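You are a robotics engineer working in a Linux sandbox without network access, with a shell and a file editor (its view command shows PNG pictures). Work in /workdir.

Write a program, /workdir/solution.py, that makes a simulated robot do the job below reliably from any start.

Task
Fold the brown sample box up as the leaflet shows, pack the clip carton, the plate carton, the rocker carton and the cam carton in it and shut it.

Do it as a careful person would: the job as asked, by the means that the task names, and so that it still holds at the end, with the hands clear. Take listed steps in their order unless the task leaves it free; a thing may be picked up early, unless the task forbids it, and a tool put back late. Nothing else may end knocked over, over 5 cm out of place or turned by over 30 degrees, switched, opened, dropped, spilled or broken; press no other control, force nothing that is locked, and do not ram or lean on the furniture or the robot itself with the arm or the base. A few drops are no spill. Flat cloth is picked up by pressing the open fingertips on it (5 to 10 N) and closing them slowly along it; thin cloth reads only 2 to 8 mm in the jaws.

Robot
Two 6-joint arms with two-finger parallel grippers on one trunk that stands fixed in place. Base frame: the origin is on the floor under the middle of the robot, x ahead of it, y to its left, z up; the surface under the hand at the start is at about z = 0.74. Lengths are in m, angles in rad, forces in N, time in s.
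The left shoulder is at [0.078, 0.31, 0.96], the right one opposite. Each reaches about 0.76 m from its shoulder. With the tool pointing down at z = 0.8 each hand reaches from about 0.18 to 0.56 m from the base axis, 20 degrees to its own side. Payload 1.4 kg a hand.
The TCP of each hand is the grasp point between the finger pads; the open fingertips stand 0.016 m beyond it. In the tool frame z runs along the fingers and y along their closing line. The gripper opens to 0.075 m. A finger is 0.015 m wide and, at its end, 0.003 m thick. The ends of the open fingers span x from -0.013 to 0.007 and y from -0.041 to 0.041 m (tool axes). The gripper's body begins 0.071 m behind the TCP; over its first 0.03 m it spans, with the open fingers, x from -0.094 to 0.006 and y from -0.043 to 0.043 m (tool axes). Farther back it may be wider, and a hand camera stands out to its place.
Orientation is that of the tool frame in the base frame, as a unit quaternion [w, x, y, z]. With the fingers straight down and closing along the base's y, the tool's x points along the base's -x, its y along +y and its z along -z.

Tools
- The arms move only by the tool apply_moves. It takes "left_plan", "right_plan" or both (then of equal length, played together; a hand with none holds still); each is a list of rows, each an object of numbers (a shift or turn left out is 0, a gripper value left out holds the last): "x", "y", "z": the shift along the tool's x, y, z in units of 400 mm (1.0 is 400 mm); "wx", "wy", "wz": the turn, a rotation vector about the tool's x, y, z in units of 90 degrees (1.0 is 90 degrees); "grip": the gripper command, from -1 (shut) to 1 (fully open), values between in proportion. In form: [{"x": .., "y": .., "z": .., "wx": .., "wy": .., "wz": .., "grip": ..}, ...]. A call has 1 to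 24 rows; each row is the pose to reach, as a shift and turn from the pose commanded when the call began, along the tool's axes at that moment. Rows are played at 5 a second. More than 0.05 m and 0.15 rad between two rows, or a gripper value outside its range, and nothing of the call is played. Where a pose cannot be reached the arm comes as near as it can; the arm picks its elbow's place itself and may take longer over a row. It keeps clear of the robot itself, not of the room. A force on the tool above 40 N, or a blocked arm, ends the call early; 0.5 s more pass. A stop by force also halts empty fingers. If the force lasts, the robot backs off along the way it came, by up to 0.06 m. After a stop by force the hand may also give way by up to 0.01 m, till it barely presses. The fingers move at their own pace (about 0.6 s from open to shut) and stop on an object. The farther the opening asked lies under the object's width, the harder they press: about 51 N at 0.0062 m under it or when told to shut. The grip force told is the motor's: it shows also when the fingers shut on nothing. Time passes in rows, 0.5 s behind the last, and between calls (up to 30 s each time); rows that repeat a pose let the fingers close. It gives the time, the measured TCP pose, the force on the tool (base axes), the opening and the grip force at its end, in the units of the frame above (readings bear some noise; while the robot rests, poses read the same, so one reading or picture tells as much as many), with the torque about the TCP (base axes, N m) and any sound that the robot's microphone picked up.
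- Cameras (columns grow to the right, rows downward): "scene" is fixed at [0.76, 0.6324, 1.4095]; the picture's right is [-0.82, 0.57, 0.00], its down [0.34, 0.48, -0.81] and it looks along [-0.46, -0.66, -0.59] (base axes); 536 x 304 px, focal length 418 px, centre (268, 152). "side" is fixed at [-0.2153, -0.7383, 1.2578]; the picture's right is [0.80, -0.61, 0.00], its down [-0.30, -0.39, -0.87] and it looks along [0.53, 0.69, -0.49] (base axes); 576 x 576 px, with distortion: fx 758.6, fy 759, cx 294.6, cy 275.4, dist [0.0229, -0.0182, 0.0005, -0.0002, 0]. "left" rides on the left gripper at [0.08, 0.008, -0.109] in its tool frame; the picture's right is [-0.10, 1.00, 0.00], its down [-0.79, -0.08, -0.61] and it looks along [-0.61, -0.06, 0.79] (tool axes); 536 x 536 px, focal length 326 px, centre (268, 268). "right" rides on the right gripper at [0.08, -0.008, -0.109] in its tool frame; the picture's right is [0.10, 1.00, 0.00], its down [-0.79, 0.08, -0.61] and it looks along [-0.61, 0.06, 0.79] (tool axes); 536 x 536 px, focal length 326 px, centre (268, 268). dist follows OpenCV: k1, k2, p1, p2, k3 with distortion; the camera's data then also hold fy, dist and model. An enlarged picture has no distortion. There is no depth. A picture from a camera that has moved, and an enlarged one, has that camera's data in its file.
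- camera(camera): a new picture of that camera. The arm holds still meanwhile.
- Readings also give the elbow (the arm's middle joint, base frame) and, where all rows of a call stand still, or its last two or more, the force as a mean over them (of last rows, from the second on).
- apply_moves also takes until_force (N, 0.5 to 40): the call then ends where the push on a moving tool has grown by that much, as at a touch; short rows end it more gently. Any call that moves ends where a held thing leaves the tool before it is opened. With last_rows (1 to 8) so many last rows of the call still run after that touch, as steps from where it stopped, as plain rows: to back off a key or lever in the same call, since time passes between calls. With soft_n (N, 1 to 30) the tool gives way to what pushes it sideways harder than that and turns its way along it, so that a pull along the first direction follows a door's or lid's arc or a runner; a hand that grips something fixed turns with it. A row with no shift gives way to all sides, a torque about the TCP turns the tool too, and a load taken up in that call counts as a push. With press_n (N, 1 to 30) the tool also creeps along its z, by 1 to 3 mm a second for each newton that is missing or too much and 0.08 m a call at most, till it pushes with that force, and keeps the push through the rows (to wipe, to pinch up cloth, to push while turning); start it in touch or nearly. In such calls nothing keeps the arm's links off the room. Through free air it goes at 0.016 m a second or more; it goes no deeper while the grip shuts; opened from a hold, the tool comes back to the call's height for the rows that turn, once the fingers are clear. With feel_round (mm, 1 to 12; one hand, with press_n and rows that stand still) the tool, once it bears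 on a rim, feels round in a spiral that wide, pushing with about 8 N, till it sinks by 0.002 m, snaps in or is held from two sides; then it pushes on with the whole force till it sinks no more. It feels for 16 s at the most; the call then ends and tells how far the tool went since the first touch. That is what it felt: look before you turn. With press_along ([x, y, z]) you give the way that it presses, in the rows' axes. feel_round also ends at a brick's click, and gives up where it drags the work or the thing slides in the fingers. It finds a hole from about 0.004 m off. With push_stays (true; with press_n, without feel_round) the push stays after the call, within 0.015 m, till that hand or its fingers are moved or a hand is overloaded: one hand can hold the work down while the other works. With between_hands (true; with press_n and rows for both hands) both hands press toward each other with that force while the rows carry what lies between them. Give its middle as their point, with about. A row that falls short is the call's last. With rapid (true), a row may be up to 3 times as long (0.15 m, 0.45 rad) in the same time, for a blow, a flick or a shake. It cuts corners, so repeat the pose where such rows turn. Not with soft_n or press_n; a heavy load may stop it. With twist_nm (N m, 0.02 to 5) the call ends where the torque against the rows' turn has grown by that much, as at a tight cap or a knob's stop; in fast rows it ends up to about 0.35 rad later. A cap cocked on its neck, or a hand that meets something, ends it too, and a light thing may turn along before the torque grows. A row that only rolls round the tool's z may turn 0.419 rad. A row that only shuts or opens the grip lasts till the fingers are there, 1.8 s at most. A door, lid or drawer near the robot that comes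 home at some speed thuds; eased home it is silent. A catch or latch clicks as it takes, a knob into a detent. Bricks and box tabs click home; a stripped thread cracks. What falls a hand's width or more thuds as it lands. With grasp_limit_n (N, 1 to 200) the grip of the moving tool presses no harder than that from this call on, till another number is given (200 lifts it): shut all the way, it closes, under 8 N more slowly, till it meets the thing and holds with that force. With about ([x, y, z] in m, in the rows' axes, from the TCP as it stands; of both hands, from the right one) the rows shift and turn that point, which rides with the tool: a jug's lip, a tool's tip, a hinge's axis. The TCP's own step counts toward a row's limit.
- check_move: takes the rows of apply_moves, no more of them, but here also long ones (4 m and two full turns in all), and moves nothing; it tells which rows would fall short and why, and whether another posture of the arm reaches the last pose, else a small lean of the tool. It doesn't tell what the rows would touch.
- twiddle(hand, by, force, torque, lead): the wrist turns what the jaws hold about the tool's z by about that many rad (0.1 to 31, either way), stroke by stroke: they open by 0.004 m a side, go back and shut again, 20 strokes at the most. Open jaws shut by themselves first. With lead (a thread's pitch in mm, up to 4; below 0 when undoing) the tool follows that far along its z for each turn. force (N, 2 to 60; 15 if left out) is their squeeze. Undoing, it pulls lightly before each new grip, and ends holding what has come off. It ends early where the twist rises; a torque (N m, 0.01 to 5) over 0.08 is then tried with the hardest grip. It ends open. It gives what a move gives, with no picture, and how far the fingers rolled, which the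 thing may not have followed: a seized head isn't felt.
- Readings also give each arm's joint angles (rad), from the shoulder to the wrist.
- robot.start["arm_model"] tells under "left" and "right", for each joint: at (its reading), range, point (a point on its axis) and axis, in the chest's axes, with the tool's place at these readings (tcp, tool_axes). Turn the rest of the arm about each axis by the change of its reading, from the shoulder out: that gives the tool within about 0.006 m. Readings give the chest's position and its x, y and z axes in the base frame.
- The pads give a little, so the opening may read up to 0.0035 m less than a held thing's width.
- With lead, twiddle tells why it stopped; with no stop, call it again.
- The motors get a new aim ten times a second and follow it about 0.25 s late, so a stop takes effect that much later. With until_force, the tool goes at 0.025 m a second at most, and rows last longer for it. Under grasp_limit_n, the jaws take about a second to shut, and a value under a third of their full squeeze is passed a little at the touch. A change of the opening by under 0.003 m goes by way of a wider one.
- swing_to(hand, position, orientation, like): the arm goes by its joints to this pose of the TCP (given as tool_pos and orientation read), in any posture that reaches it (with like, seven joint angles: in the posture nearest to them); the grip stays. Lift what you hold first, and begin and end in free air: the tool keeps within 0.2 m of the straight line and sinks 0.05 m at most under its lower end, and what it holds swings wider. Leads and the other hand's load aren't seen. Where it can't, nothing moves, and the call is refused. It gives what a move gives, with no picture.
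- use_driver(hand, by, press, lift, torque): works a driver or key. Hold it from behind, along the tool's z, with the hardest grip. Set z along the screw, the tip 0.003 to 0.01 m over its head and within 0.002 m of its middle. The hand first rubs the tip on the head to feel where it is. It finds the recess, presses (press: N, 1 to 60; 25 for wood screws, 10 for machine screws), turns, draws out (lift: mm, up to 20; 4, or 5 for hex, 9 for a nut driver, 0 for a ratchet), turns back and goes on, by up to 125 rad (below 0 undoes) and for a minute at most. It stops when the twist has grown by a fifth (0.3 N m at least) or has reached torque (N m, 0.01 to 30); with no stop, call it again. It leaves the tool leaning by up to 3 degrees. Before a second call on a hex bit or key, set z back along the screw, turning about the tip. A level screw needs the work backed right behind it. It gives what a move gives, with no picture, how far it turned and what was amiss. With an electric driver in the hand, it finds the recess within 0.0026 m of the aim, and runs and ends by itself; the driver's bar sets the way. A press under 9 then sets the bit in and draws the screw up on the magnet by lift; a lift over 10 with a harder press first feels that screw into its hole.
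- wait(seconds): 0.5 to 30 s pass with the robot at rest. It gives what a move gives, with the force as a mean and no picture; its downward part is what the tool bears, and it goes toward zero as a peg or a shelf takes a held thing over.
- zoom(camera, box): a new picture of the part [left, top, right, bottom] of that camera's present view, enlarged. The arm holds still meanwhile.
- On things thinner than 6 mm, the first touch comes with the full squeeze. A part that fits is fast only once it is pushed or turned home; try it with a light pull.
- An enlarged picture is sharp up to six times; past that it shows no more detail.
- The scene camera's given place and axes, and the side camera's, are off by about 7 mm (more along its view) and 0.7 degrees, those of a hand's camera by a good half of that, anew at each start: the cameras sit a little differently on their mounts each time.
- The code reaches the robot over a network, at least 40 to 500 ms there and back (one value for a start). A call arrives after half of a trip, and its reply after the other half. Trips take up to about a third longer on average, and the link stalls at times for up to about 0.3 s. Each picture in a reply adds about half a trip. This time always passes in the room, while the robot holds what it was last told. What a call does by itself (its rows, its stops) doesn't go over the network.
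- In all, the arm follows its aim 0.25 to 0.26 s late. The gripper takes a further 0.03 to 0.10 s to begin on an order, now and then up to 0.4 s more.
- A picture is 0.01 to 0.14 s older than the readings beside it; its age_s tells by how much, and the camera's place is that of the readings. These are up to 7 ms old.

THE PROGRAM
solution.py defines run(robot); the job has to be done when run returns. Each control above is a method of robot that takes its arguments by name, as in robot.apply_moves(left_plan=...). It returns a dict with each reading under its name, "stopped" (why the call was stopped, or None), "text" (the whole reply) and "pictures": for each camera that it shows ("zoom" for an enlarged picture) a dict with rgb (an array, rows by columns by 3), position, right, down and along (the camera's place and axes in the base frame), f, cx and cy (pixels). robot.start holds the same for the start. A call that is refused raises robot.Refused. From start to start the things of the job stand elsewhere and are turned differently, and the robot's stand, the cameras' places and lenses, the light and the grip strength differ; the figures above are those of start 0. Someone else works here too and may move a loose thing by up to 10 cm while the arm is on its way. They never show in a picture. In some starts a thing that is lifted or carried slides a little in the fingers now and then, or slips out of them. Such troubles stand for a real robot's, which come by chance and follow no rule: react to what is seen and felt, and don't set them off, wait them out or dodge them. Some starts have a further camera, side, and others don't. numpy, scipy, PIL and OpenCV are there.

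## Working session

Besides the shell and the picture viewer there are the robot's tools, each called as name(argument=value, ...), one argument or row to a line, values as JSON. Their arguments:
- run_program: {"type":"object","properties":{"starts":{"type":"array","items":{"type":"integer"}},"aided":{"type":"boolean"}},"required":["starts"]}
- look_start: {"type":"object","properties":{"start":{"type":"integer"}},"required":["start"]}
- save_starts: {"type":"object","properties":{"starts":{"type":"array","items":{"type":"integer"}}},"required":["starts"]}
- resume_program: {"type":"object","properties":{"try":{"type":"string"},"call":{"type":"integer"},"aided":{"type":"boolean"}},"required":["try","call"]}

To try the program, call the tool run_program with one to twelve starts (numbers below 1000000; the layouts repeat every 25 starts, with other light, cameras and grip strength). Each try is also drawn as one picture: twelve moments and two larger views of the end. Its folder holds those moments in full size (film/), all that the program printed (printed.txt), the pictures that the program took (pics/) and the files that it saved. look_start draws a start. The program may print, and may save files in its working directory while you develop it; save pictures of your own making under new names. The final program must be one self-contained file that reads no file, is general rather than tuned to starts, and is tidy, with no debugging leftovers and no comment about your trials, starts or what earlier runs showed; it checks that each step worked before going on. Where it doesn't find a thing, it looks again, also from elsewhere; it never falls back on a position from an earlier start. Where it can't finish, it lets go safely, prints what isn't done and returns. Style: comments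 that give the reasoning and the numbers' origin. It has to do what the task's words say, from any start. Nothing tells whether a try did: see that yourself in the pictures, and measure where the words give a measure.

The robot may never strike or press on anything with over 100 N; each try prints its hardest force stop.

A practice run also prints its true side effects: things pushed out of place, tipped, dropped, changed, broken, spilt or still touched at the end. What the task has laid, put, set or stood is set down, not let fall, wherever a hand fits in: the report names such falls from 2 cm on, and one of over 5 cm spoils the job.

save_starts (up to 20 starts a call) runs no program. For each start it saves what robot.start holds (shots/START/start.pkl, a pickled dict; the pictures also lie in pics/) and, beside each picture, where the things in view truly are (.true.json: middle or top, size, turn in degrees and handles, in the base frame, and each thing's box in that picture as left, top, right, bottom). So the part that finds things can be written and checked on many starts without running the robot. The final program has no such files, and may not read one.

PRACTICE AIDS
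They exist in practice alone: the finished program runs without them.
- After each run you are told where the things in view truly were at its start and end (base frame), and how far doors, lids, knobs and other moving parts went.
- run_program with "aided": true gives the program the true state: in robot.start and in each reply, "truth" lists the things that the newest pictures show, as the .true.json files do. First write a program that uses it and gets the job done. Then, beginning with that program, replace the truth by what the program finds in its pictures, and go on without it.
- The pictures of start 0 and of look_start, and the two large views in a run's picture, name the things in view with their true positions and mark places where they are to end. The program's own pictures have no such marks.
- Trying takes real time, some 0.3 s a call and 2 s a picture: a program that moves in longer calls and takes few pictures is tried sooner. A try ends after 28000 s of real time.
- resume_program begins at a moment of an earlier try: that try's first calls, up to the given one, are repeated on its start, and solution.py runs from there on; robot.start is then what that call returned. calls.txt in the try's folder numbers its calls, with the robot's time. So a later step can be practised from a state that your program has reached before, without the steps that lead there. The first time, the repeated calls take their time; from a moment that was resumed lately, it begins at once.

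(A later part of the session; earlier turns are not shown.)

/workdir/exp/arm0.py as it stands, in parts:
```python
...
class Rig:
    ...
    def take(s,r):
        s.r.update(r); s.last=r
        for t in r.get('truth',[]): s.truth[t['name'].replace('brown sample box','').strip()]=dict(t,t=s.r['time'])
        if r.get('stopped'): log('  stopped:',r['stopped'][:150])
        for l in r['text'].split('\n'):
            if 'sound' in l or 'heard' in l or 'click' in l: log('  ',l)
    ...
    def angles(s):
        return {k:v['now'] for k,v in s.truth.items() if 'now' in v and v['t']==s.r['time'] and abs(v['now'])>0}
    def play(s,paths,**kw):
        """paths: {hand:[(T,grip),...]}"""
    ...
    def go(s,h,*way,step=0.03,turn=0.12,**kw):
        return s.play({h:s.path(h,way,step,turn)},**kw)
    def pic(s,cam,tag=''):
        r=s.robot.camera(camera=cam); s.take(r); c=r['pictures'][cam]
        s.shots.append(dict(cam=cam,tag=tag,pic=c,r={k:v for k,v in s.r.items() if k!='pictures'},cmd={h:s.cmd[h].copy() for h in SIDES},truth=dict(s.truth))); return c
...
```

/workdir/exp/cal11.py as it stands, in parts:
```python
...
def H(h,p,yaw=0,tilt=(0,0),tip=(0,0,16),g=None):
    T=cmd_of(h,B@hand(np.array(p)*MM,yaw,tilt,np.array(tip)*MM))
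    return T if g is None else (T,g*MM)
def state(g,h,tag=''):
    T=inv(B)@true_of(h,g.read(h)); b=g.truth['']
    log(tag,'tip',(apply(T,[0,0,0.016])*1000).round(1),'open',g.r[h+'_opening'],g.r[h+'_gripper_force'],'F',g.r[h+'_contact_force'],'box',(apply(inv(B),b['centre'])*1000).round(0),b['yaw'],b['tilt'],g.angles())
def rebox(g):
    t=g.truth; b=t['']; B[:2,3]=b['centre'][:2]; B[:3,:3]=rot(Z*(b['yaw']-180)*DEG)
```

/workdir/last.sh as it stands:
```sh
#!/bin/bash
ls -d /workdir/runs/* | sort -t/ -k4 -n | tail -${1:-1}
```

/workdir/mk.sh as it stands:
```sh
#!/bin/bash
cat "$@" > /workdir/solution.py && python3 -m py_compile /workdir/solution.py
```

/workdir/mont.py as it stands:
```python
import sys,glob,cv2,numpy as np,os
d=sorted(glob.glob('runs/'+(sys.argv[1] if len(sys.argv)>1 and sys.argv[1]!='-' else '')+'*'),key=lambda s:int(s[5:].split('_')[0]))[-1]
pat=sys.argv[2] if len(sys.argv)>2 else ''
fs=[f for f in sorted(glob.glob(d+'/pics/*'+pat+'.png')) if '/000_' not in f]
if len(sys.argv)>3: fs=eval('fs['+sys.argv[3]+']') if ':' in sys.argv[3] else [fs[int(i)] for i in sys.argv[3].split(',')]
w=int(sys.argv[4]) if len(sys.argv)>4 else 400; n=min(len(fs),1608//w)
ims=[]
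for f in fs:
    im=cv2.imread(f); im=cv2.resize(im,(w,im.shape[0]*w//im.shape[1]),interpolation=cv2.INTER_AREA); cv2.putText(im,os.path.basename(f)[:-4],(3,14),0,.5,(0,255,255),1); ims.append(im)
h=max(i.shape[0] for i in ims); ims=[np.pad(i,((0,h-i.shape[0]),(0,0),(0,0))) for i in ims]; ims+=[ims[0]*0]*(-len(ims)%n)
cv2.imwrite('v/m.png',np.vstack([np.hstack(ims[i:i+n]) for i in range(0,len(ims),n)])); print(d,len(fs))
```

run_program(
  starts=[11],
  aided=true,
)

```text
start 11: the program ran to its end; ended at 62 s after 29 calls; force stops 0; side effects: none; picture: runs/008_start11/film.png
truly, at the start (base frame, m): brown sample box middle [0.326, -0.135, 0.741], turned 179.0 degrees; clip carton middle [0.424, 0.205, 0.75], turned -6.0 degrees; brown sample box inside top [0.326, -0.136, 0.743], turned 179.0 degrees; plate carton middle [0.568, 0.138, 0.75], turned 155.0 degrees; rocker carton middle [0.296, 0.133, 0.75], turned -175.0 degrees; cam carton middle [0.393, 0.101, 0.75], turned -72.0 degrees; brown sample box right front ear middle [0.228, -0.032, 0.741], turned to -0.0 degrees (shut 90.0, open 0.0); rocker middle [0.405, 0.303, 0.747], turned -84.0 degrees; brown sample box front wall middle [0.327, -0.035, 0.741], turned to -0.0 degrees (shut 90.0, open 0.0); brown sample box wall top middle [0.328, -0.01, 0.741], turned to -0.0 degrees (shut 90.0, open 0.0); dimmer knob middle [0.33, 0.35, 0.747], turned -90.0 degrees; brown sample box right side middle [0.227, -0.134, 0.741], turned to 0.0 degrees (shut 90.0, open 0.0); brown sample box inner wall middle [0.328, 0.016, 0.741], turned to 0.0 degrees (shut 90.0, open 0.0); rocker middle [0.405, 0.359, 0.747], turned -94.0 degrees; lamp lens middle [0.33, 0.41, 0.746], turned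 -90.0 degrees; rocker middle [0.405, 0.415, 0.747], turned -87.0 degrees
truly, at the end (base frame, m): brown sample box middle [0.331, -0.134, 0.741], turned 179.0 degrees; clip carton middle [0.424, 0.205, 0.75], turned -6.0 degrees; brown sample box inside top [0.331, -0.135, 0.743], turned 179.0 degrees; plate carton middle [0.568, 0.138, 0.75], turned 155.0 degrees; rocker carton middle [0.296, 0.133, 0.75], turned -175.0 degrees; cam carton middle [0.393, 0.101, 0.75], turned -72.0 degrees; brown sample box left side middle [0.43, -0.136, 0.742], turned to 0.2 degrees (shut 90.0, open 0.0); brown sample box left back ear middle [0.428, -0.234, 0.742], turned to 0.0 degrees (shut 90.0, open 0.0); brown sample box left front ear middle [0.432, -0.034, 0.742], turned to 0.0 degrees (shut 90.0, open 0.0); brown sample box front wall middle [0.333, -0.034, 0.742], turned to 0.0 degrees (shut 90.0, open 0.0); brown sample box back wall middle [0.329, -0.233, 0.741], turned to 0.0 degrees (shut 90.0, open 0.0); brown sample box wall top middle [0.333, -0.009, 0.742], turned to -0.0 degrees (shut 90.0, open 0.0); brown sample box inner wall middle [0.334, 0.017, 0.742], turned to -0.0 degrees (shut 90.0, open 0.0); brown sample box right side middle [0.232, -0.132, 0.742], turned to 0.0 degrees (shut 90.0, open 0.0); rocker middle [0.405, 0.303, 0.747], turned -84.0 degrees; brown sample box left lid wing middle [0.416, -0.331, 0.742], turned to 0.0 degrees (shut 90.0, open 0.0)
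truly, parts that move: brown sample box right front ear turns from 90 (shut) to 0 (open) degrees: -0 at the start, -0 to -0 on the way, 0 at the end; brown sample box front wall turns from 90 (shut) to 0 (open) degrees: -0 at the start, -0 to -0 on the way, 0 at the end; brown sample box wall top turns from 90 (shut) to 0 (open) degrees: -0 at the start, -0 to -0 on the way, -0 at the end; brown sample box right side turns from 90 (shut) to 0 (open) degrees: 0 at the start, 0 to 0 on the way, 0 at the end; brown sample box inner wall turns from 90 (shut) to 0 (open) degrees: 0 at the start, 0 to 0 on the way, -0 at the end; brown sample box left side turns from 90 (shut) to 0 (open) degrees: 0 at the start, 0 to 0.2 on the way, 0.2 at the end; brown sample box left front ear turns from 90 (shut) to 0 (open) degrees: -0 at the start, -0 to -0 on the way, 0 at the end; brown sample box left back ear turns from 90 (shut) to 0 (open) degrees: 0 at the start, 0 to 0 on the way, 0 at the end
```

```bash
cd /workdir; cat $(./last.sh)/log.txt; python3 mont.py
```

```text
8 tip [90.4  2.4  9.6] open 0.075 0.1 F [-2.7, -1.8, 2.2] box [0. 0. 1.] 179.0 0 {}
5 tip [90.1  1.1  6.2] open 0.075 0.1 F [-0.3, 0.6, 0.9] box [0. 0. 1.] 179.0 0 {}
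3 tip [90.7  1.5  5. ] open 0.075 0.0 F [0.4, -0.2, 0.7] box [0. 0. 1.] 179.0 0 {}
1 tip [89.9  0.9  2.6] open 0.075 0.0 F [-0.4, 0.2, 0.3] box [0. 0. 1.] 179.0 0 {}
-2 tip [90.6  0.9  2. ] open 0.075 0.0 F [-0.6, 0.3, 1.8] box [0. 0. 1.] 179.0 0 {}
-6 tip [90.6  1.   1.6] open 0.075 0.0 F [-1.2, 0.1, 3.9] box [0. 0. 1.] 179.0 0 {}
71 tip [90.2  2.7  1.8] open 0.0708 0.0 F [3.1, 0.8, 4.4] box [0. 0. 1.] 179.0 0 {}
67 tip [89.7  1.5  1.5] open 0.0669 0.4 F [-1.2, -0.2, 5.1] box [1. 0. 1.] 179.0 0 {}
5 tip [89.7  1.8  4. ] open 0.0669 0.4 F [1.5, 1.3, 5.3] box [1. 0. 1.] 179.0 0 {}
10 tip [89.8  1.6  6.3] open 0.0669 0.1 F [3.1, 3.2, 4.7] box [1. 0. 1.] 179.0 0 {}
20 tip [88.8  1.4 10. ] open 0.0648 0.0 F [0.4, 1.0, 5.5] box [2. 0. 1.] 179.0 0 {'left side': 0.1}
30 tip [88.1  1.4 14.5] open 0.0636 0.0 F [-1.1, 0.7, 7.1] box [3. 0. 1.] 179.0 0 {'left side': 0.1}
40 tip [87.3  1.2 18.1] open 0.0615 0.1 F [-0.7, 1.1, 6.2] box [4. 0. 1.] 179.0 0 {'left side': 0.1}
50 tip [86.4  1.4 21.5] open 0.06 0.0 F [-1.2, -0.2, 6.0] box [5. 1. 1.] 179.0 0 {'left side': 0.1, 'right back ear': 0.1}
60 tip [85.1  2.3 24.5] open 0.0573 0.1 F [-1.1, 0.7, 5.3] box [6. 1. 1.] 179.0 0 {'left side': 0.1, 'right back ear': 0.1}
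open tip [91.9  2.6 30.8] open 0.0747 0.1 F [-2.2, 0.0, 1.6] box [7. 2. 1.] 179.0 0 {'left side': 0.2}
up tip [88.5  0.  91.1] open 0.075 0.0 F [-0.3, 0.0, -2.8] box [5. 1. 1.] 179.0 0 {'left side': 0.2}
wait tip [88.8 -0.2 91.4] open 0.075 0.1 F [-0.5, 0.3, -0.8] box [5. 1. 1.] 179.0 0 {'left side': 0.2}
wait tip [89.1 -0.2 91.8] open 0.075 0.1 F [-0.3, 0.0, -0.1] box [5. 1. 1.] 179.0 0 {'left side': 0.2}
wait tip [89.4 -0.  92.2] open 0.075 0.2 F [0.4, -0.5, -0.3] box [5. 1. 1.] 179.0 0 {'left side': 0.2}
runs/008_start11 7
```

View /workdir/v/m.png

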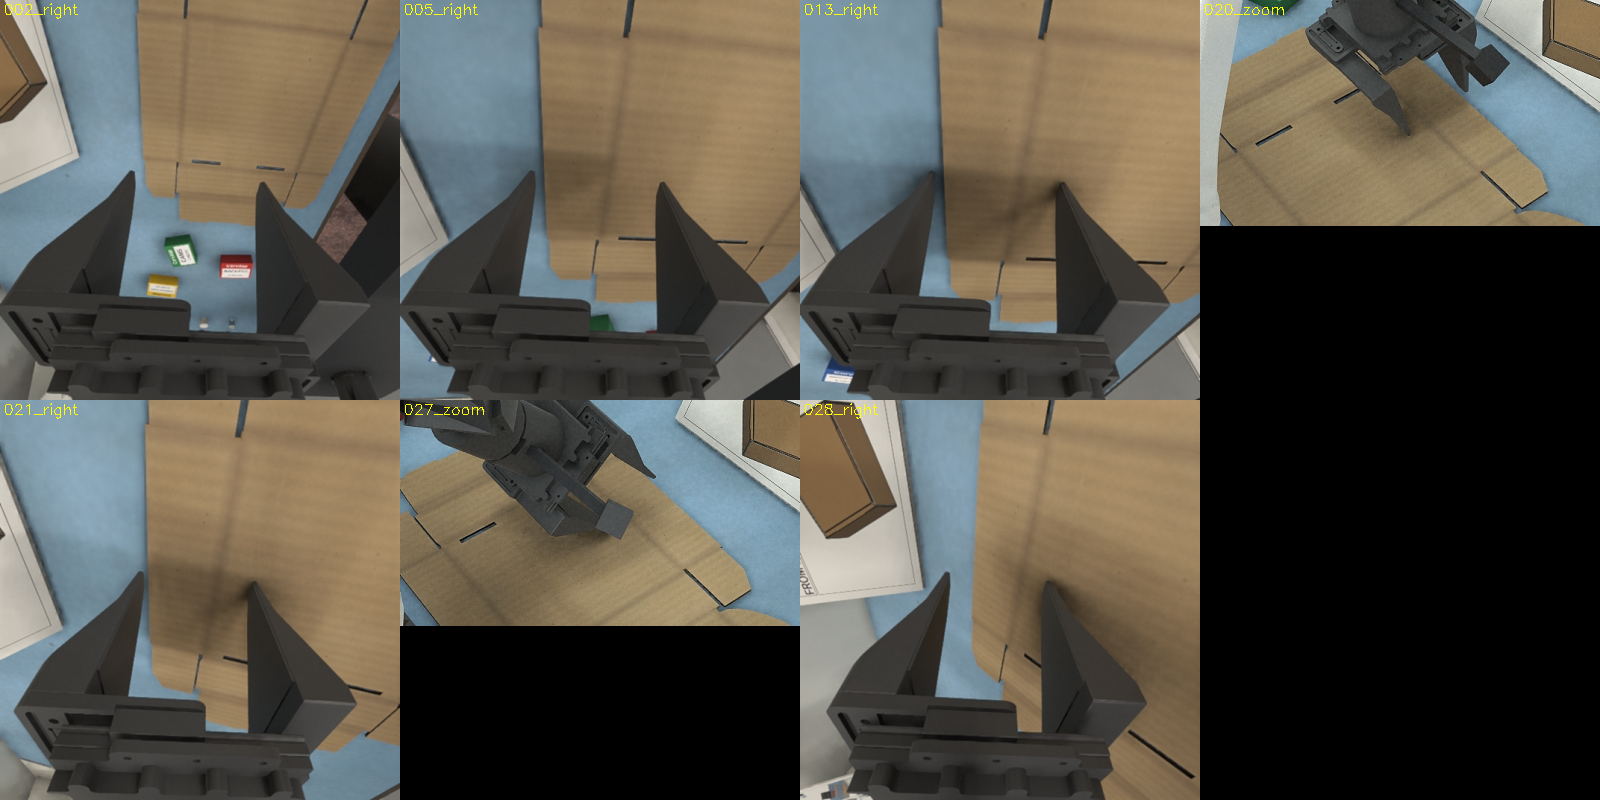

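```bash
cd /workdir; cat > exp/e3.py <<'E'
def main(g):
    h='right'
    g.go(h,H(h,(60,0,150),90)); g.pic(h)
    def P(z,phi,gr,u=51): return H(h,(u,0,z),90,(phi,0),(0,gr/2,16),gr)
    g.go(h,P(25,-3,75))
    g.go(h,P(-12,-3,75),step=0.005); state(g,h)
    for gr in (68,64,60):
        g.go(h,P(-12,-3,gr,u=88-gr/2),step=0.005); state(g,h,gr)
    g.pic(h)
    for phi,gr in ((4,56.5),(10,53),(16,49.5),(22,46),(28,42),(30,38),(30,33),(30,28),(30,22),(25,16),(20,10)):
        g.go(h,P(-12,phi,gr,58),step=0.005,turn=0.04); state(g,h,phi)
        if gr in (46,28,10): g.pic(h)
    g.go(h,P(-6,phi,75,54),step=0.005); state(g,h,'open')
    g.go(h,P(70,phi,75,40),step=0.01); state(g,h,'up'); g.pic(h)
    for i in range(3): g.take(g.robot.wait(seconds=10)); state(g,h,'wait')
E
./mk.sh src/00_head.py src/10_kin.py exp/arm0.py exp/cal11.py exp/e3.py
```

```text
(no output)
```

run_program(
  starts=[11],
  aided=true,
)

```text
start 11: the program ran to its end; ended at 66 s after 28 calls; force stops 0; side effects: none; picture: runs/009_start11/film.png
truly, at the start (base frame, m): brown sample box middle [0.326, -0.135, 0.741], turned 179.0 degrees; clip carton middle [0.424, 0.205, 0.75], turned -6.0 degrees; brown sample box inside top [0.326, -0.136, 0.743], turned 179.0 degrees; plate carton middle [0.568, 0.138, 0.75], turned 155.0 degrees; rocker carton middle [0.296, 0.133, 0.75], turned -175.0 degrees; cam carton middle [0.393, 0.101, 0.75], turned -72.0 degrees; brown sample box right front ear middle [0.228, -0.032, 0.741], turned to -0.0 degrees (shut 90.0, open 0.0); rocker middle [0.405, 0.303, 0.747], turned -84.0 degrees; brown sample box front wall middle [0.327, -0.035, 0.741], turned to -0.0 degrees (shut 90.0, open 0.0); brown sample box wall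 top middle [0.328, -0.01, 0.741], turned to -0.0 degrees (shut 90.0, open 0.0); dimmer knob middle [0.33, 0.35, 0.747], turned -90.0 degrees; brown sample box right side middle [0.227, -0.134, 0.741], turned to 0.0 degrees (shut 90.0, open 0.0); brown sample box inner wall middle [0.328, 0.016, 0.741], turned to 0.0 degrees (shut 90.0, open 0.0); rocker middle [0.405, 0.359, 0.747], turned -94.0 degrees; lamp lens middle [0.33, 0.41, 0.746], turned -90.0 degrees; rocker middle [0.405, 0.415, 0.747], turned -87.0 degrees
truly, at the end (base frame, m): brown sample box middle [0.328, -0.133, 0.741], turned 179.0 degrees; clip carton middle [0.424, 0.205, 0.75], turned -6.0 degrees; brown sample box inside top [0.328, -0.135, 0.743], turned 179.0 degrees; plate carton middle [0.568, 0.138, 0.75], turned 155.0 degrees; rocker carton middle [0.296, 0.133, 0.75], turned -175.0 degrees; cam carton middle [0.393, 0.101, 0.75], turned -72.0 degrees; brown sample box left side middle [0.428, -0.135, 0.742], turned to 0.3 degrees (shut 90.0, open 0.0); brown sample box left back ear middle [0.426, -0.233, 0.742], turned to 0.3 degrees (shut 90.0, open 0.0); brown sample box left front ear middle [0.429, -0.033, 0.742], turned to 0.1 degrees (shut 90.0, open 0.0); brown sample box back wall middle [0.327, -0.232, 0.741], turned to 0.0 degrees (shut 90.0, open 0.0); brown sample box front wall middle [0.33, -0.034, 0.742], turned to 0.0 degrees (shut 90.0, open 0.0); brown sample box wall top middle [0.33, -0.008, 0.742], turned to 0.0 degrees (shut 90.0, open 0.0); brown sample box right side middle [0.229, -0.132, 0.742], turned to 0.0 degrees (shut 90.0, open 0.0); brown sample box inner wall middle [0.331, 0.018, 0.742], turned to -0.0 degrees (shut 90.0, open 0.0); rocker middle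 [0.405, 0.303, 0.747], turned -84.0 degrees; brown sample box right back ear middle [0.228, -0.23, 0.742], turned to 0.3 degrees (shut 90.0, open 0.0)
truly, parts that move: brown sample box right front ear turns from 90 (shut) to 0 (open) degrees: -0 at the start, -0 to -0 on the way, 0 at the end; brown sample box front wall turns from 90 (shut) to 0 (open) degrees: -0 at the start, -0 to -0 on the way, 0 at the end; brown sample box wall top turns from 90 (shut) to 0 (open) degrees: -0 at the start, -0 to -0 on the way, 0 at the end; brown sample box right side turns from 90 (shut) to 0 (open) degrees: 0 at the start, 0 to 0 on the way, 0 at the end; brown sample box inner wall turns from 90 (shut) to 0 (open) degrees: 0 at the start, 0 to 0 on the way, -0 at the end; brown sample box left side turns from 90 (shut) to 0 (open) degrees: 0 at the start, 0 to 0.3 on the way, 0.3 at the end; brown sample box left front ear turns from 90 (shut) to 0 (open) degrees: -0 at the start, -0 to 0.1 on the way, 0.1 at the end; brown sample box left back ear turns from 90 (shut) to 0 (open) degrees: 0 at the start, 0 to 0.3 on the way, 0.3 at the end
```

```bash
cd /workdir; cat $(./last.sh)/log.txt; python3 mont.py - right 1:
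```

```text
 tip [90.6  1.5  0.9] open 0.0747 0.1 F [-3.0, -1.3, 5.6] box [0. 0. 1.] 179.0 0 {}
68 tip [90.8  2.   0.9] open 0.0681 1.6 F [-1.0, 0.5, 6.7] box [1. 0. 1.] 179.0 0 {}
64 tip [91.3  1.8  1.3] open 0.0642 1.3 F [-0.6, 0.0, 4.4] box [2. 0. 1.] 179.0 0 {}
60 tip [91.9  2.2  1.4] open 0.0606 2.4 F [-0.5, 0.0, 6.8] box [1. 0. 1.] 179.0 0 {'left side': 0.2}
4 tip [90.8  2.4  5.2] open 0.0567 0.1 F [-0.2, 0.8, 8.7] box [2. 0. 1.] 179.0 0 {'left side': 0.2, 'left back ear': 0.1}
10 tip [89.8  1.9  8.2] open 0.0537 0.0 F [-0.3, 0.8, 9.3] box [3. 0. 1.] 179.0 0 {'left side': 0.2, 'left back ear': 0.1, 'left lid wing': 0.1}
16 tip [89.4  1.8 10.9] open 0.0492 0.1 F [-1.3, -0.1, 7.3] box [5. 0. 1.] 179.0 0 {'left side': 0.2, 'left back ear': 0.1, 'left lid wing': 0.1}
22 tip [88.5  2.2 13.1] open 0.0459 0.0 F [-0.8, -0.3, 8.5] box [7. 1. 1.] 179.0 0 {'left side': 0.2, 'left back ear': 0.1, 'left lid wing': 0.1}
28 tip [88.2  2.4 15.3] open 0.042 0.1 F [-1.2, -0.3, 6.2] box [9. 1. 1.] 178.0 0 {'left side': 0.2, 'left back ear': 0.1, 'right back ear': 0.1}
30 tip [87.6  2.9 14.8] open 0.0378 0.1 F [-1.6, 1.7, 8.9] box [10.  1.  1.] 178.0 0 {'left side': 0.2, 'left back ear': 0.1, 'right back ear': 0.1}
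30 tip [86.3  3.3 13.2] open 0.0324 0.0 F [-1.2, 0.0, 7.0] box [10.  1.  1.] 178.0 0 {'left side': 0.2, 'left back ear': 0.1, 'right back ear': 0.1}
30 tip [85.   3.8 12.2] open 0.0273 0.1 F [-0.4, 0.2, 6.5] box [11.  1.  1.] 178.0 0 {'left side': 0.2, 'left back ear': 0.1, 'right back ear': 0.1}
30 tip [84.   4.3 10.9] open 0.0219 0.0 F [-0.5, 0.1, 6.8] box [11.  1.  1.] 178.0 0 {'left side': 0.2, 'left back ear': 0.1, 'right back ear': 0.1}
25 tip [84.1  4.7  8.5] open 0.0156 0.0 F [1.2, 0.4, 3.4] box [11.  1.  1.] 178.0 0 {'left side': 0.2, 'left back ear': 0.1, 'right back ear': 0.1}
20 tip [81.5  5.8  6.3] open 0.0096 0.0 F [0.0, 0.0, 4.1] box [11.  2.  1.] 178.0 0 {'left side': 0.2, 'left back ear': 0.2, 'right back ear': 0.1}
open tip [104.3   7.4  19.3] open 0.0747 0.1 F [-2.9, -0.4, 3.3] box [4. 3. 1.] 179.0 0 {'left side': 0.3, 'left front ear': 0.1, 'left back ear': 0.3, 'left lid wing': 0.1}
up tip [74.9 -1.8 80.6] open 0.075 0.1 F [0.0, -0.6, -1.0] box [2. 2. 1.] 179.0 0 {'left side': 0.3, 'left front ear': 0.1, 'left back ear': 0.3, 'left lid wing': 0.1, 'right back ear': 0.3}
wait tip [75.1 -1.4 81. ] open 0.075 0.1 F [-0.8, -0.3, -0.9] box [2. 2. 1.] 179.0 0 {'left side': 0.3, 'left front ear': 0.1, 'left back ear': 0.3, 'right back ear': 0.3}
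wait tip [75.5 -1.5 81.3] open 0.075 0.1 F [-0.1, -0.3, 0.5] box [2. 2. 1.] 179.0 0 {'left side': 0.3, 'left front ear': 0.1, 'left back ear': 0.3, 'right back ear': 0.3}
wait tip [75.7 -1.2 81.6] open 0.075 0.0 F [0.1, 0.2, -0.9] box [2. 2. 1.] 179.0 0 {'left side': 0.3, 'left front ear': 0.1, 'left back ear': 0.3, 'right back ear': 0.3}
runs/009_start11 5
```

View /workdir/v/m.png

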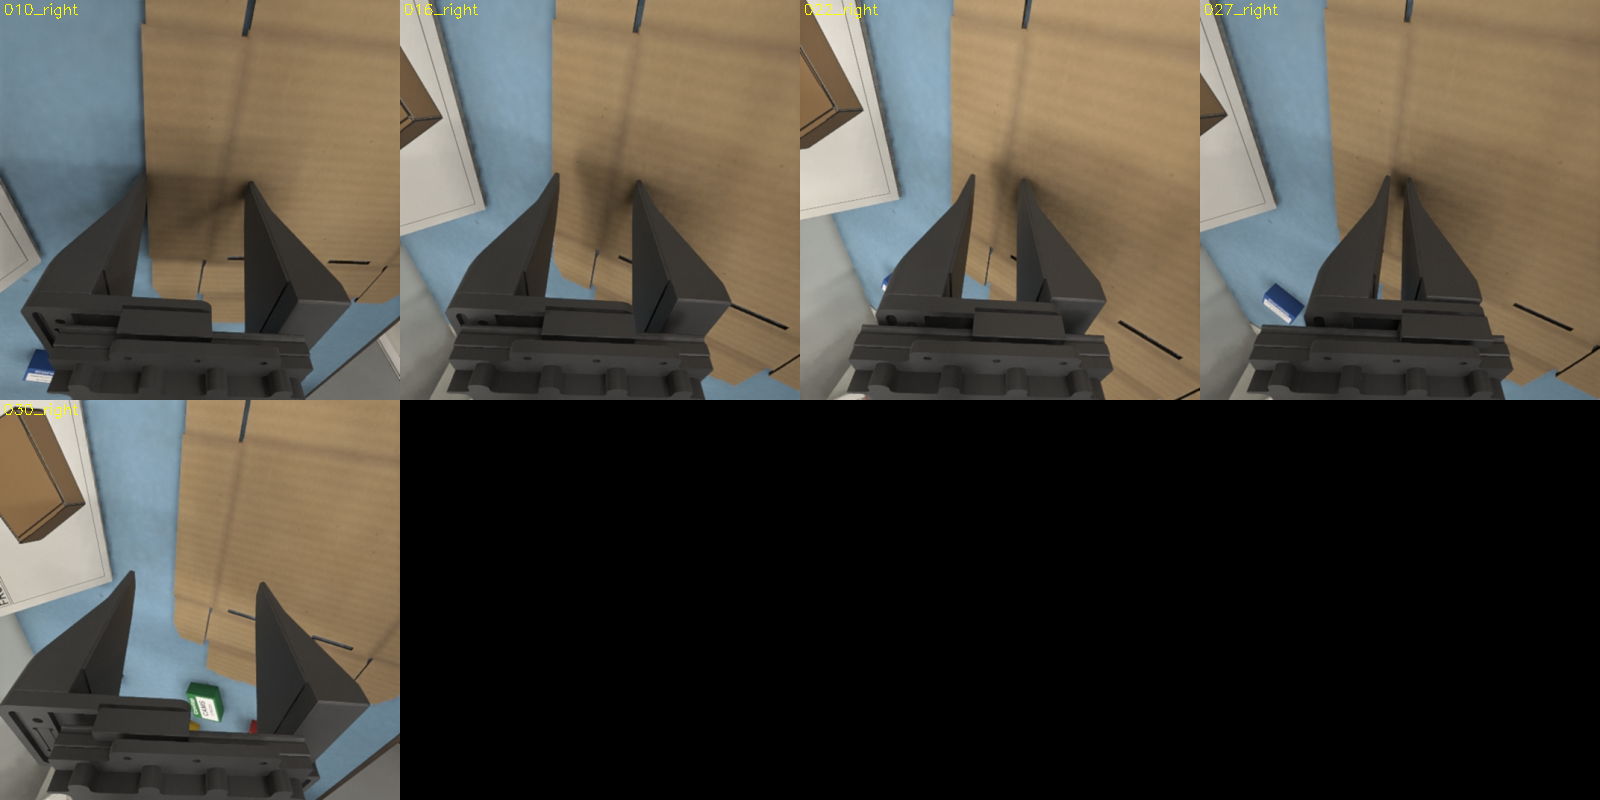

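```bash
cd /workdir; cat > exp/e3.py <<'E'
def main(g):
    h='right'
    g.go(h,H(h,(60,0,150),90)); g.pic(h)
    def P(z,phi,gr,u=51,c=None): return H(h,(u,0,z),90,(phi,0),(0,gr/2,16),gr if c is None else c)
    g.go(h,P(25,-3,75))
    g.go(h,P(-25,-2,75),step=0.005); state(g,h)
    g.play({h:[P(-25,-2,68,54,0)]*8},grasp_limit_n=7); state(g,h)
    g.pic(h)
    for phi in (0,2,4,7,10,15,20,25,30):
        gr=g.r[h+'_opening']*1000
        g.go(h,P(-25,phi,gr,54,0),step=0.005,turn=0.04); state(g,h,phi)
        if phi in (10,30): g.pic(h)
    g.go(h,P(-6,phi,75,54),step=0.005); state(g,h,'open')
    g.go(h,P(70,phi,75,40),step=0.01); state(g,h,'up'); g.pic(h)
    for i in range(2): g.take(g.robot.wait(seconds=10)); state(g,h,'wait')
E
sed -i "s/abs(v\['now'\])>0}/abs(v['now'])>0.5}/" exp/arm0.py
./mk.sh src/00_head.py src/10_kin.py exp/arm0.py exp/cal11.py exp/e3.py
```

```text
(no output)
```

run_program(
  starts=[11],
  aided=true,
)

```text
start 11: the program ran to its end; ended at 54 s after 22 calls; force stops 0; side effects: none; picture: runs/010_start11/film.png
truly, at the start (base frame, m): brown sample box middle [0.326, -0.135, 0.741], turned 179.0 degrees; clip carton middle [0.424, 0.205, 0.75], turned -6.0 degrees; brown sample box inside top [0.326, -0.136, 0.743], turned 179.0 degrees; plate carton middle [0.568, 0.138, 0.75], turned 155.0 degrees; rocker carton middle [0.296, 0.133, 0.75], turned -175.0 degrees; cam carton middle [0.393, 0.101, 0.75], turned -72.0 degrees; brown sample box right front ear middle [0.228, -0.032, 0.741], turned to -0.0 degrees (shut 90.0, open 0.0); rocker middle [0.405, 0.303, 0.747], turned -84.0 degrees; brown sample box front wall middle [0.327, -0.035, 0.741], turned to -0.0 degrees (shut 90.0, open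 0.0); brown sample box wall top middle [0.328, -0.01, 0.741], turned to -0.0 degrees (shut 90.0, open 0.0); dimmer knob middle [0.33, 0.35, 0.747], turned -90.0 degrees; brown sample box right side middle [0.227, -0.134, 0.741], turned to 0.0 degrees (shut 90.0, open 0.0); brown sample box inner wall middle [0.328, 0.016, 0.741], turned to 0.0 degrees (shut 90.0, open 0.0); rocker middle [0.405, 0.359, 0.747], turned -94.0 degrees; lamp lens middle [0.33, 0.41, 0.746], turned -90.0 degrees; rocker middle [0.405, 0.415, 0.747], turned -87.0 degrees
truly, at the end (base frame, m): brown sample box middle [0.343, -0.132, 0.741], turned 178.0 degrees; clip carton middle [0.424, 0.205, 0.75], turned -6.0 degrees; brown sample box inside top [0.343, -0.133, 0.743], turned 178.0 degrees; plate carton middle [0.568, 0.138, 0.75], turned 155.0 degrees; rocker carton middle [0.296, 0.133, 0.75], turned -175.0 degrees; cam carton middle [0.393, 0.101, 0.75], turned -72.0 degrees; brown sample box left side middle [0.442, -0.134, 0.742], turned to 0.4 degrees (shut 90.0, open 0.0); brown sample box left back ear middle [0.439, -0.233, 0.742], turned to 0.4 degrees (shut 90.0, open 0.0); brown sample box back wall middle [0.34, -0.231, 0.741], turned to 0.0 degrees (shut 90.0, open 0.0); brown sample box front wall middle [0.346, -0.032, 0.742], turned to 0.1 degrees (shut 90.0, open 0.0); brown sample box left front ear middle [0.445, -0.033, 0.742], turned to 0.1 degrees (shut 90.0, open 0.0); brown sample box wall top middle [0.346, -0.006, 0.742], turned to -0.0 degrees (shut 90.0, open 0.0); brown sample box right side middle [0.244, -0.129, 0.742], turned to 0.1 degrees (shut 90.0, open 0.0); brown sample box inner wall middle [0.347, 0.019, 0.742], turned to -0.0 degrees (shut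 90.0, open 0.0); brown sample box right back ear middle [0.241, -0.227, 0.742], turned to 0.2 degrees (shut 90.0, open 0.0); brown sample box right front ear middle [0.247, -0.027, 0.742], turned to 0.1 degrees (shut 90.0, open 0.0)
truly, parts that move: brown sample box right front ear turns from 90 (shut) to 0 (open) degrees: -0 at the start, -0 to 0.1 on the way, 0.1 at the end; brown sample box front wall turns from 90 (shut) to 0 (open) degrees: -0 at the start, -0 to 0.1 on the way, 0.1 at the end; brown sample box wall top turns from 90 (shut) to 0 (open) degrees: -0 at the start, -0 to -0 on the way, -0 at the end; brown sample box right side turns from 90 (shut) to 0 (open) degrees: 0 at the start, 0 to 0.1 on the way, 0.1 at the end; brown sample box inner wall turns from 90 (shut) to 0 (open) degrees: 0 at the start, 0 to 0 on the way, -0 at the end; brown sample box left side turns from 90 (shut) to 0 (open) degrees: 0 at the start, 0 to 9 on the way, 0.4 at the end; brown sample box left front ear turns from 90 (shut) to 0 (open) degrees: -0 at the start, -0 to 0.1 on the way, 0.1 at the end; brown sample box left back ear turns from 90 (shut) to 0 (open) degrees: 0 at the start, 0 to 0.4 on the way, 0.4 at the end
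```

```bash
cd /workdir; cat $(./last.sh)/log.txt; python3 mont.py - right 1:
```

```text
 tip [90.7  1.7  0.2] open 0.075 0.1 F [-1.1, -0.2, 12.3] box [0. 0. 1.] 179.0 0 {}
 tip [89.2  1.9  0.7] open 0.0684 6.5 F [-1.9, -0.9, 11.6] box [2. 0. 1.] 179.0 0 {}
0 tip [89.4  2.   2.3] open 0.0684 5.9 F [1.1, 2.5, 11.8] box [2. 0. 1.] 179.0 0 {'left side': 2.8}
2 tip [89.1  2.2  3.4] open 0.0681 5.5 F [2.3, 2.8, 13.7] box [2. 0. 1.] 179.0 0 {'left side': 5.7}
4 tip [89.   1.9  4.6] open 0.0681 4.4 F [1.2, 2.2, 14.1] box [2. 0. 1.] 179.0 0 {'left side': 9.0}
7 tip [85.2  1.8  5.3] open 0.0489 0.7 F [-0.4, 1.8, 14.6] box [7. 0. 1.] 179.0 0 {}
10 tip [79.   1.4  5.2] open 0.0291 0.3 F [-3.3, 0.1, 14.5] box [11.  1.  1.] 178.0 0 {}
15 tip [73.7  1.9  3.3] open 0.0 0.0 F [-4.5, -0.3, 12.3] box [20.  1.  1.] 178.0 0 {}
20 tip [72.7  1.9  3.1] open 0.0 0.2 F [-2.8, 0.5, 15.3] box [20.  1.  1.] 178.0 0 {}
25 tip [72.8  1.8  3.4] open 0.0 0.0 F [-4.5, -1.3, 15.1] box [20.  1.  1.] 178.0 0 {}
30 tip [73.4  1.9  3.7] open 0.0 0.1 F [-5.3, 0.0, 14.9] box [21.  1.  1.] 178.0 0 {}
open tip [101.9   6.1  26.1] open 0.0747 0.1 F [3.1, 2.1, 0.6] box [19.  4.  1.] 178.0 0 {}
up tip [73.6 -2.9 87. ] open 0.075 0.1 F [0.3, -0.7, -0.6] box [17.  3.  1.] 178.0 0 {}
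wait tip [73.7 -2.4 87.3] open 0.075 0.1 F [1.4, 0.0, -0.8] box [17.  3.  1.] 178.0 0 {}
wait tip [73.9 -1.7 87.3] open 0.075 0.0 F [1.1, 0.0, -1.5] box [17.  3.  1.] 178.0 0 {}
runs/010_start11 4
```

```bash
cd /workdir; cat > exp/e4.py <<'E'
def main(g):
    r,h='right','left'
    Pr=lambda z:H(r,(0,108,z),60,(15,35),(4,0,16),0)
    g.go(r,Pr(100),Pr(20)); g.go(r,Pr(-30),step=0.006); state(g,r,'hold')
    # left: yaw 0, tool y = +v ; outer finger is +y
    def P(v,z,a): return H(h,(0,v,z),0,(0,-a),(0,37.5+1.5,16),75)
    g.go(h,P(185,100,10))
    for a,press in ((8,4),(8,20),(20,4),(20,20),(35,4),(35,20),(50,4),(50,20)):
        g.go(h,P(180,25,a)); g.go(h,P(180,-press,a),step=0.006); g.pic(h); state(g,h,(a,press,'down'))
        for v in (165,155,145):
            g.go(h,P(v,-press,a),step=0.004); state(g,h,v)
        for z in (5,12,20):
            g.go(h,P(v+5,z,a),step=0.004); state(g,h,('z',z))
        g.pic(h)
        g.go(h,P(185,25,a)); state(g,h,'off'); rebox(g)
E
./mk.sh src/00_head.py src/10_kin.py exp/arm0.py exp/cal11.py exp/e4.py
```

```text
(no output)
```

run_program(
  starts=[11],
  aided=true,
)

```text
start 11: the program ran to its end; ended at 105 s after 91 calls; force stops 0; side effects: sample box front is still touched; picture: runs/011_start11/film.png
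truly, at the start (base frame, m): brown sample box middle [0.326, -0.135, 0.741], turned 179.0 degrees; clip carton middle [0.424, 0.205, 0.75], turned -6.0 degrees; brown sample box inside top [0.326, -0.136, 0.743], turned 179.0 degrees; plate carton middle [0.568, 0.138, 0.75], turned 155.0 degrees; rocker carton middle [0.296, 0.133, 0.75], turned -175.0 degrees; cam carton middle [0.393, 0.101, 0.75], turned -72.0 degrees; brown sample box right front ear middle [0.228, -0.032, 0.741], turned to -0.0 degrees (shut 90.0, open 0.0); rocker middle [0.405, 0.303, 0.747], turned -84.0 degrees; brown sample box front wall middle [0.327, -0.035, 0.741], turned to -0.0 degrees (shut 90.0, open 0.0); brown sample box wall top middle [0.328, -0.01, 0.741], turned to -0.0 degrees (shut 90.0, open 0.0); dimmer knob middle [0.33, 0.35, 0.747], turned -90.0 degrees; brown sample box right side middle [0.227, -0.134, 0.741], turned to 0.0 degrees (shut 90.0, open 0.0); brown sample box inner wall middle [0.328, 0.016, 0.741], turned to 0.0 degrees (shut 90.0, open 0.0); rocker middle [0.405, 0.359, 0.747], turned -94.0 degrees; lamp lens middle [0.33, 0.41, 0.746], turned -90.0 degrees; rocker middle [0.405, 0.415, 0.747], turned -87.0 degrees
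truly, at the end (base frame, m): brown sample box middle [0.343, -0.113, 0.741], turned 178.0 degrees; clip carton middle [0.424, 0.205, 0.75], turned -6.0 degrees; brown sample box inside top [0.343, -0.115, 0.743], turned 178.0 degrees; plate carton middle [0.568, 0.138, 0.75], turned 155.0 degrees; rocker carton middle [0.296, 0.133, 0.75], turned -175.0 degrees; cam carton middle [0.393, 0.101, 0.75], turned -72.0 degrees; brown sample box front wall middle [0.346, -0.014, 0.741], turned to -0.1 degrees (shut 90.0, open 0.0); brown sample box wall top middle [0.347, 0.012, 0.741], turned to 0.7 degrees (shut 90.0, open 0.0); brown sample box inner wall middle [0.348, 0.038, 0.742], turned to -0.0 degrees (shut 90.0, open 0.0); brown sample box left front ear middle [0.445, -0.014, 0.742], turned to 0.0 degrees (shut 90.0, open 0.0); brown sample box right front ear middle [0.247, -0.008, 0.742], turned to 0.0 degrees (shut 90.0, open 0.0); brown sample box left side middle [0.442, -0.116, 0.742], turned to 0.0 degrees (shut 90.0, open 0.0); brown sample box right side middle [0.244, -0.11, 0.742], turned to 0.0 degrees (shut 90.0, open 0.0); brown sample box back wall middle [0.34, -0.212, 0.742], turned to -0.0 degrees (shut 90.0, open 0.0); brown sample box left back ear middle [0.439, -0.214, 0.742], turned to -0.0 degrees (shut 90.0, open 0.0); brown sample box right back ear middle [0.241, -0.209, 0.742], turned to -0.0 degrees (shut 90.0, open 0.0)
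truly, parts that move: brown sample box right front ear turns from 90 (shut) to 0 (open) degrees: -0 at the start, -0 to 0.1 on the way, 0 at the end; brown sample box front wall turns from 90 (shut) to 0 (open) degrees: -0 at the start, -0.1 to -0 on the way, -0.1 at the end; brown sample box wall top turns from 90 (shut) to 0 (open) degrees: -0 at the start, -0 to 0.8 on the way, 0.7 at the end; brown sample box right side turns from 90 (shut) to 0 (open) degrees: 0 at the start, 0 to 0 on the way, 0 at the end; brown sample box inner wall turns from 90 (shut) to 0 (open) degrees: 0 at the start, 0 to 0 on the way, -0 at the end; brown sample box left front ear turns from 90 (shut) to 0 (open) degrees: -0 at the start, -0 to 0.1 on the way, 0 at the end; brown sample box left side turns from 90 (shut) to 0 (open) degrees: 0 at the start, 0 to 0 on the way, 0 at the end; brown sample box back wall turns from 90 (shut) to 0 (open) degrees: -0 at the start, -0 to -0 on the way, -0 at the end
```

```bash
cd /workdir; sed -e 's/open [0-9. ]*F/F/' $(./last.sh)/log.txt; python3 mont.py - left 0:8
```

```text
hold tip [ 19.2 132.8   6.2] F [-3.9, -5.2, 14.6] box [17. 22.  1.] 178.0 0 {}
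(8, 4, 'down') tip [  4.3 184.5 121.9] F [-0.2, 8.3, 5.5] box [17. 22.  1.] 178.0 0 {'wall top': 0.8}
165 tip [  4.3 184.5 122. ] F [-0.3, 7.4, 6.6] box [17. 22.  1.] 178.0 0 {'wall top': 0.8}
155 tip [  4.3 184.6 122. ] F [1.2, 8.2, 5.8] box [17. 22.  1.] 178.0 0 {'wall top': 0.8}
145 tip [  4.3 184.6 122. ] F [0.9, 7.9, 6.5] box [17. 22.  1.] 178.0 0 {'wall top': 0.7}
('z', 5) tip [  4.7 185.  122.2] F [0.7, 5.2, 2.8] box [17. 22.  1.] 178.0 0 {'wall top': 0.7}
('z', 12) tip [  4.9 185.  122.5] F [-0.7, 5.6, -1.9] box [17. 22.  2.] 178.0 0 {'wall top': 0.7}
('z', 20) tip [  5.5 184.9 127.2] F [-1.1, 4.1, -2.0] box [17. 22.  2.] 178.0 0 {'wall top': 0.7}
off tip [  0.  202.9 136. ] F [3.3, -2.0, 1.1] box [17. 22.  2.] 178.0 0 {'wall top': 0.7}
(8, 20, 'down') tip [ -1.1 197.3  94.4] F [0.0, -0.5, 0.2] box [0. 0. 2.] 178.0 0 {'wall top': 0.7}
165 tip [ -2.4 182.9  93. ] F [-0.8, 1.4, 0.4] box [0. 0. 2.] 178.0 0 {'wall top': 0.7}
155 tip [ -1.4 174.   92.9] F [-4.7, 4.5, 1.1] box [0. 0. 2.] 178.0 0 {'wall top': 0.7}
145 tip [ -1.9 174.6  94.2] F [-1.6, 4.6, 2.0] box [0. 0. 2.] 178.0 0 {'wall top': 0.7}
('z', 5) tip [ -2.6 174.1 110.5] F [0.3, 0.8, -1.1] box [0. 0. 2.] 178.0 0 {'wall top': 0.7}
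('z', 12) tip [ -2.5 173.5 118.2] F [0.8, 1.8, -0.8] box [0. 0. 2.] 178.0 0 {'wall top': 0.7}
('z', 20) tip [ -0.1 170.6 128.6] F [0.5, 0.6, -0.3] box [0. 0. 2.] 178.0 0 {'wall top': 0.7}
off tip [ -0.9 202.9 134.5] F [2.4, -1.5, 0.0] box [0. 0. 2.] 178.0 0 {'wall top': 0.7}
(20, 4, 'down') tip [ -0.3 199.1 117.8] F [0.3, 0.2, 0.7] box [0. 0. 2.] 178.0 0 {'wall top': 0.7}
165 tip [ -3.3 186.2 116.5] F [-0.5, 0.6, 0.5] box [0. 0. 2.] 178.0 0 {'wall top': 0.7}
155 tip [ -2.9 176.2 116.1] F [-0.7, 0.7, 0.1] box [0. 0. 1.] 178.0 0 {'wall top': 0.7}
145 tip [ -3.2 166.1 117. ] F [-4.8, 3.0, 0.2] box [0. 0. 1.] 178.0 0 {'wall top': 0.7}
('z', 5) tip [ -3.4 168.3 120.8] F [-1.2, 0.1, -0.8] box [0. 0. 1.] 178.0 0 {'wall top': 0.7}
('z', 12) tip [ -3.5 169.2 128.6] F [0.2, 0.7, -0.5] box [0. 0. 1.] 178.0 0 {'wall top': 0.7}
('z', 20) tip [ -2.9 169.4 136.7] F [-0.6, 0.8, -1.4] box [0. 0. 1.] 178.0 0 {'wall top': 0.7}
off tip [ -0.1 203.4 142.1] F [2.6, -1.1, 0.8] box [0. 0. 1.] 178.0 0 {'wall top': 0.7}
(20, 20, 'down') tip [ -0.7 199.6 101.3] F [-0.7, 0.7, 1.6] box [0. 0. 1.] 178.0 0 {'wall top': 0.7}
165 tip [ -3.  185.1 100.1] F [-2.3, 0.8, 0.1] box [0. 0. 1.] 178.0 0 {'wall top': 0.7}
155 tip [ -2.9 174.2 100.7] F [-4.3, 3.3, 0.4] box [0. 0. 1.] 178.0 0 {'wall top': 0.7}
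145 tip [ -3.  171.3 101.4] F [-2.0, 4.2, 1.3] box [0. 0. 1.] 178.0 0 {'wall top': 0.7}
('z', 5) tip [ -1.1 171.5 119.5] F [1.2, 0.1, -0.6] box [0. 0. 1.] 178.0 0 {'wall top': 0.7}
('z', 12) tip [ -1.3 172.  127.2] F [0.1, 1.3, -1.4] box [0. 0. 1.] 178.0 0 {'wall top': 0.7}
('z', 20) tip [ -1.7 171.7 135.6] F [1.2, -1.3, -1.3] box [0. 0. 1.] 178.0 0 {'wall top': 0.7}
off tip [ -0.1 203.5 142.4] F [4.0, -2.2, 0.0] box [0. 0. 1.] 178.0 0 {'wall top': 0.7}
(35, 4, 'down') tip [ -0.8 204.1 125.4] F [-0.3, 0.0, 1.0] box [0. 0. 1.] 178.0 0 {'wall top': 0.7}
165 tip [ -3.3 190.7 124.4] F [-0.7, 0.7, 0.4] box [0. 0. 1.] 178.0 0 {'wall top': 0.7}
155 tip [ -3.3 180.  125.5] F [0.4, 0.7, -0.4] box [0. 0. 1.] 178.0 0 {'wall top': 0.7}
145 tip [ -3.1 170.2 125.7] F [-0.7, 1.3, 0.7] box [0. 0. 1.] 178.0 0 {'wall top': 0.7}
('z', 5) tip [ -3.1 173.7 130.2] F [0.4, -1.3, -1.0] box [0. 0. 1.] 178.0 0 {'wall top': 0.7}
('z', 12) tip [ -3.1 173.  137.4] F [-2.1, -0.5, -1.3] box [0. 0. 1.] 178.0 0 {'wall top': 0.7}
('z', 20) tip [ -2.8 174.3 145.1] F [0.0, 0.1, -0.7] box [0. 0. 1.] 178.0 0 {'wall top': 0.7}
off tip [  0.  210.3 150.4] F [1.6, -0.5, -0.4] box [0. 0. 1.] 178.0 0 {'wall top': 0.7}
(35, 20, 'down') tip [ -0.  204.3 110.3] F [0.3, 0.2, 1.2] box [0. 0. 1.] 178.0 0 {'wall top': 0.7}
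165 tip [ -3.1 189.2 109.2] F [-0.8, 0.9, 1.1] box [0. 0. 1.] 178.0 0 {'wall top': 0.7}
155 tip [ -3.2 179.5 109.6] F [-1.1, 1.0, -0.1] box [0. 0. 1.] 178.0 0 {'wall top': 0.7}
145 tip [ -3.2 169.4 110. ] F [-1.0, 0.5, 0.2] box [0. 0. 1.] 178.0 0 {'wall top': 0.7}
('z', 5) tip [ -3.1 173.  130.3] F [0.2, -1.5, -0.4] box [0. 0. 1.] 178.0 0 {'wall top': 0.7}
('z', 12) tip [ -3.2 172.9 137.3] F [-1.0, -0.3, -1.7] box [0. 0. 1.] 178.0 0 {'wall top': 0.7}
('z', 20) tip [ -2.4 174.  145.1] F [-1.2, -1.0, -1.5] box [0. 0. 1.] 178.0 0 {'wall top': 0.7}
off tip [ -0.  209.1 150.6] F [3.2, -1.2, -0.8] box [0. 0. 1.] 178.0 0 {'wall top': 0.7}
(50, 4, 'down') tip [ -0.4 211.5 132.4] F [-0.5, 0.3, 0.9] box [0. 0. 1.] 178.0 0 {'wall top': 0.7}
165 tip [ -0.1 197.1 132.4] F [-0.1, 0.2, -0.2] box [0. 0. 1.] 178.0 0 {'wall top': 0.7}
155 tip [ -0.3 186.3 133.3] F [0.4, -0.3, 0.2] box [0. 0. 1.] 178.0 0 {'wall top': 0.7}
145 tip [ -0.1 176.8 134.1] F [0.9, 0.1, 0.8] box [0. 0. 1.] 178.0 0 {'wall top': 0.7}
('z', 5) tip [ -3.6 180.3 136.9] F [-0.1, -0.7, -1.4] box [0. 0. 1.] 178.0 0 {'wall top': 0.7}
('z', 12) tip [ -2.9 180.9 144.3] F [-1.0, -1.0, -0.4] box [0. 0. 1.] 178.0 0 {'wall top': 0.7}
('z', 20) tip [ -2.8 180.4 152.5] F [-0.4, 0.1, -1.9] box [0. 0. 1.] 178.0 0 {'wall top': 0.7}
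off tip [ -2.5 216.2 156.7] F [-0.2, -0.7, -1.2] box [0. 0. 1.] 178.0 0 {'wall top': 0.7}
(50, 20, 'down') tip [ -0.2 212.  116.2] F [-1.4, -0.1, 1.4] box [0. 0. 1.] 178.0 0 {'wall top': 0.7}
165 tip [ -0.7 196.1 116.5] F [-0.1, 0.5, 0.2] box [0. 0. 1.] 178.0 0 {'wall top': 0.7}
155 tip [ -0.8 186.7 117. ] F [0.1, 0.2, 1.0] box [0. 0. 1.] 178.0 0 {'wall top': 0.7}
145 tip [ -0.7 176.3 117.5] F [1.4, 0.4, 0.1] box [0. 0. 1.] 178.0 0 {'wall top': 0.7}
('z', 5) tip [ -3.2 181.  137.4] F [-0.5, -0.5, -1.6] box [0. 0. 1.] 178.0 0 {'wall top': 0.7}
('z', 12) tip [ -2.3 181.  144.2] F [0.0, -0.9, -1.3] box [0. 0. 1.] 178.0 0 {'wall top': 0.7}
('z', 20) tip [ -2.3 180.9 152. ] F [-2.6, 0.0, -1.2] box [0. 0. 1.] 178.0 0 {'wall top': 0.7}
off tip [ -2.4 217.  154.9] F [-1.2, -0.4, -1.2] box [0. 0. 1.] 178.0 0 {'wall top': 0.7}
runs/011_start11 8
```

```bash
cd /workdir; head -8 $(./last.sh)/calls.txt; ls $(./last.sh)/film; cp $(./last.sh)/film/02* v/m.png
```

```text
1 3.4 s apply_moves
2 5.9 s apply_moves
3 8.4 s apply_moves
4 9.3 s apply_moves
5 10.2 s apply_moves
6 10.3 s camera
7 11.3 s apply_moves
8 12.1 s apply_moves
00_0s.png
01_11s.png
02_17s.png
03_28s.png
04_39s.png
05_46s.png
06_58s.png
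07_64s.png
08_77s.png
09_89s.png
10_95s.png
11_105s.png
```

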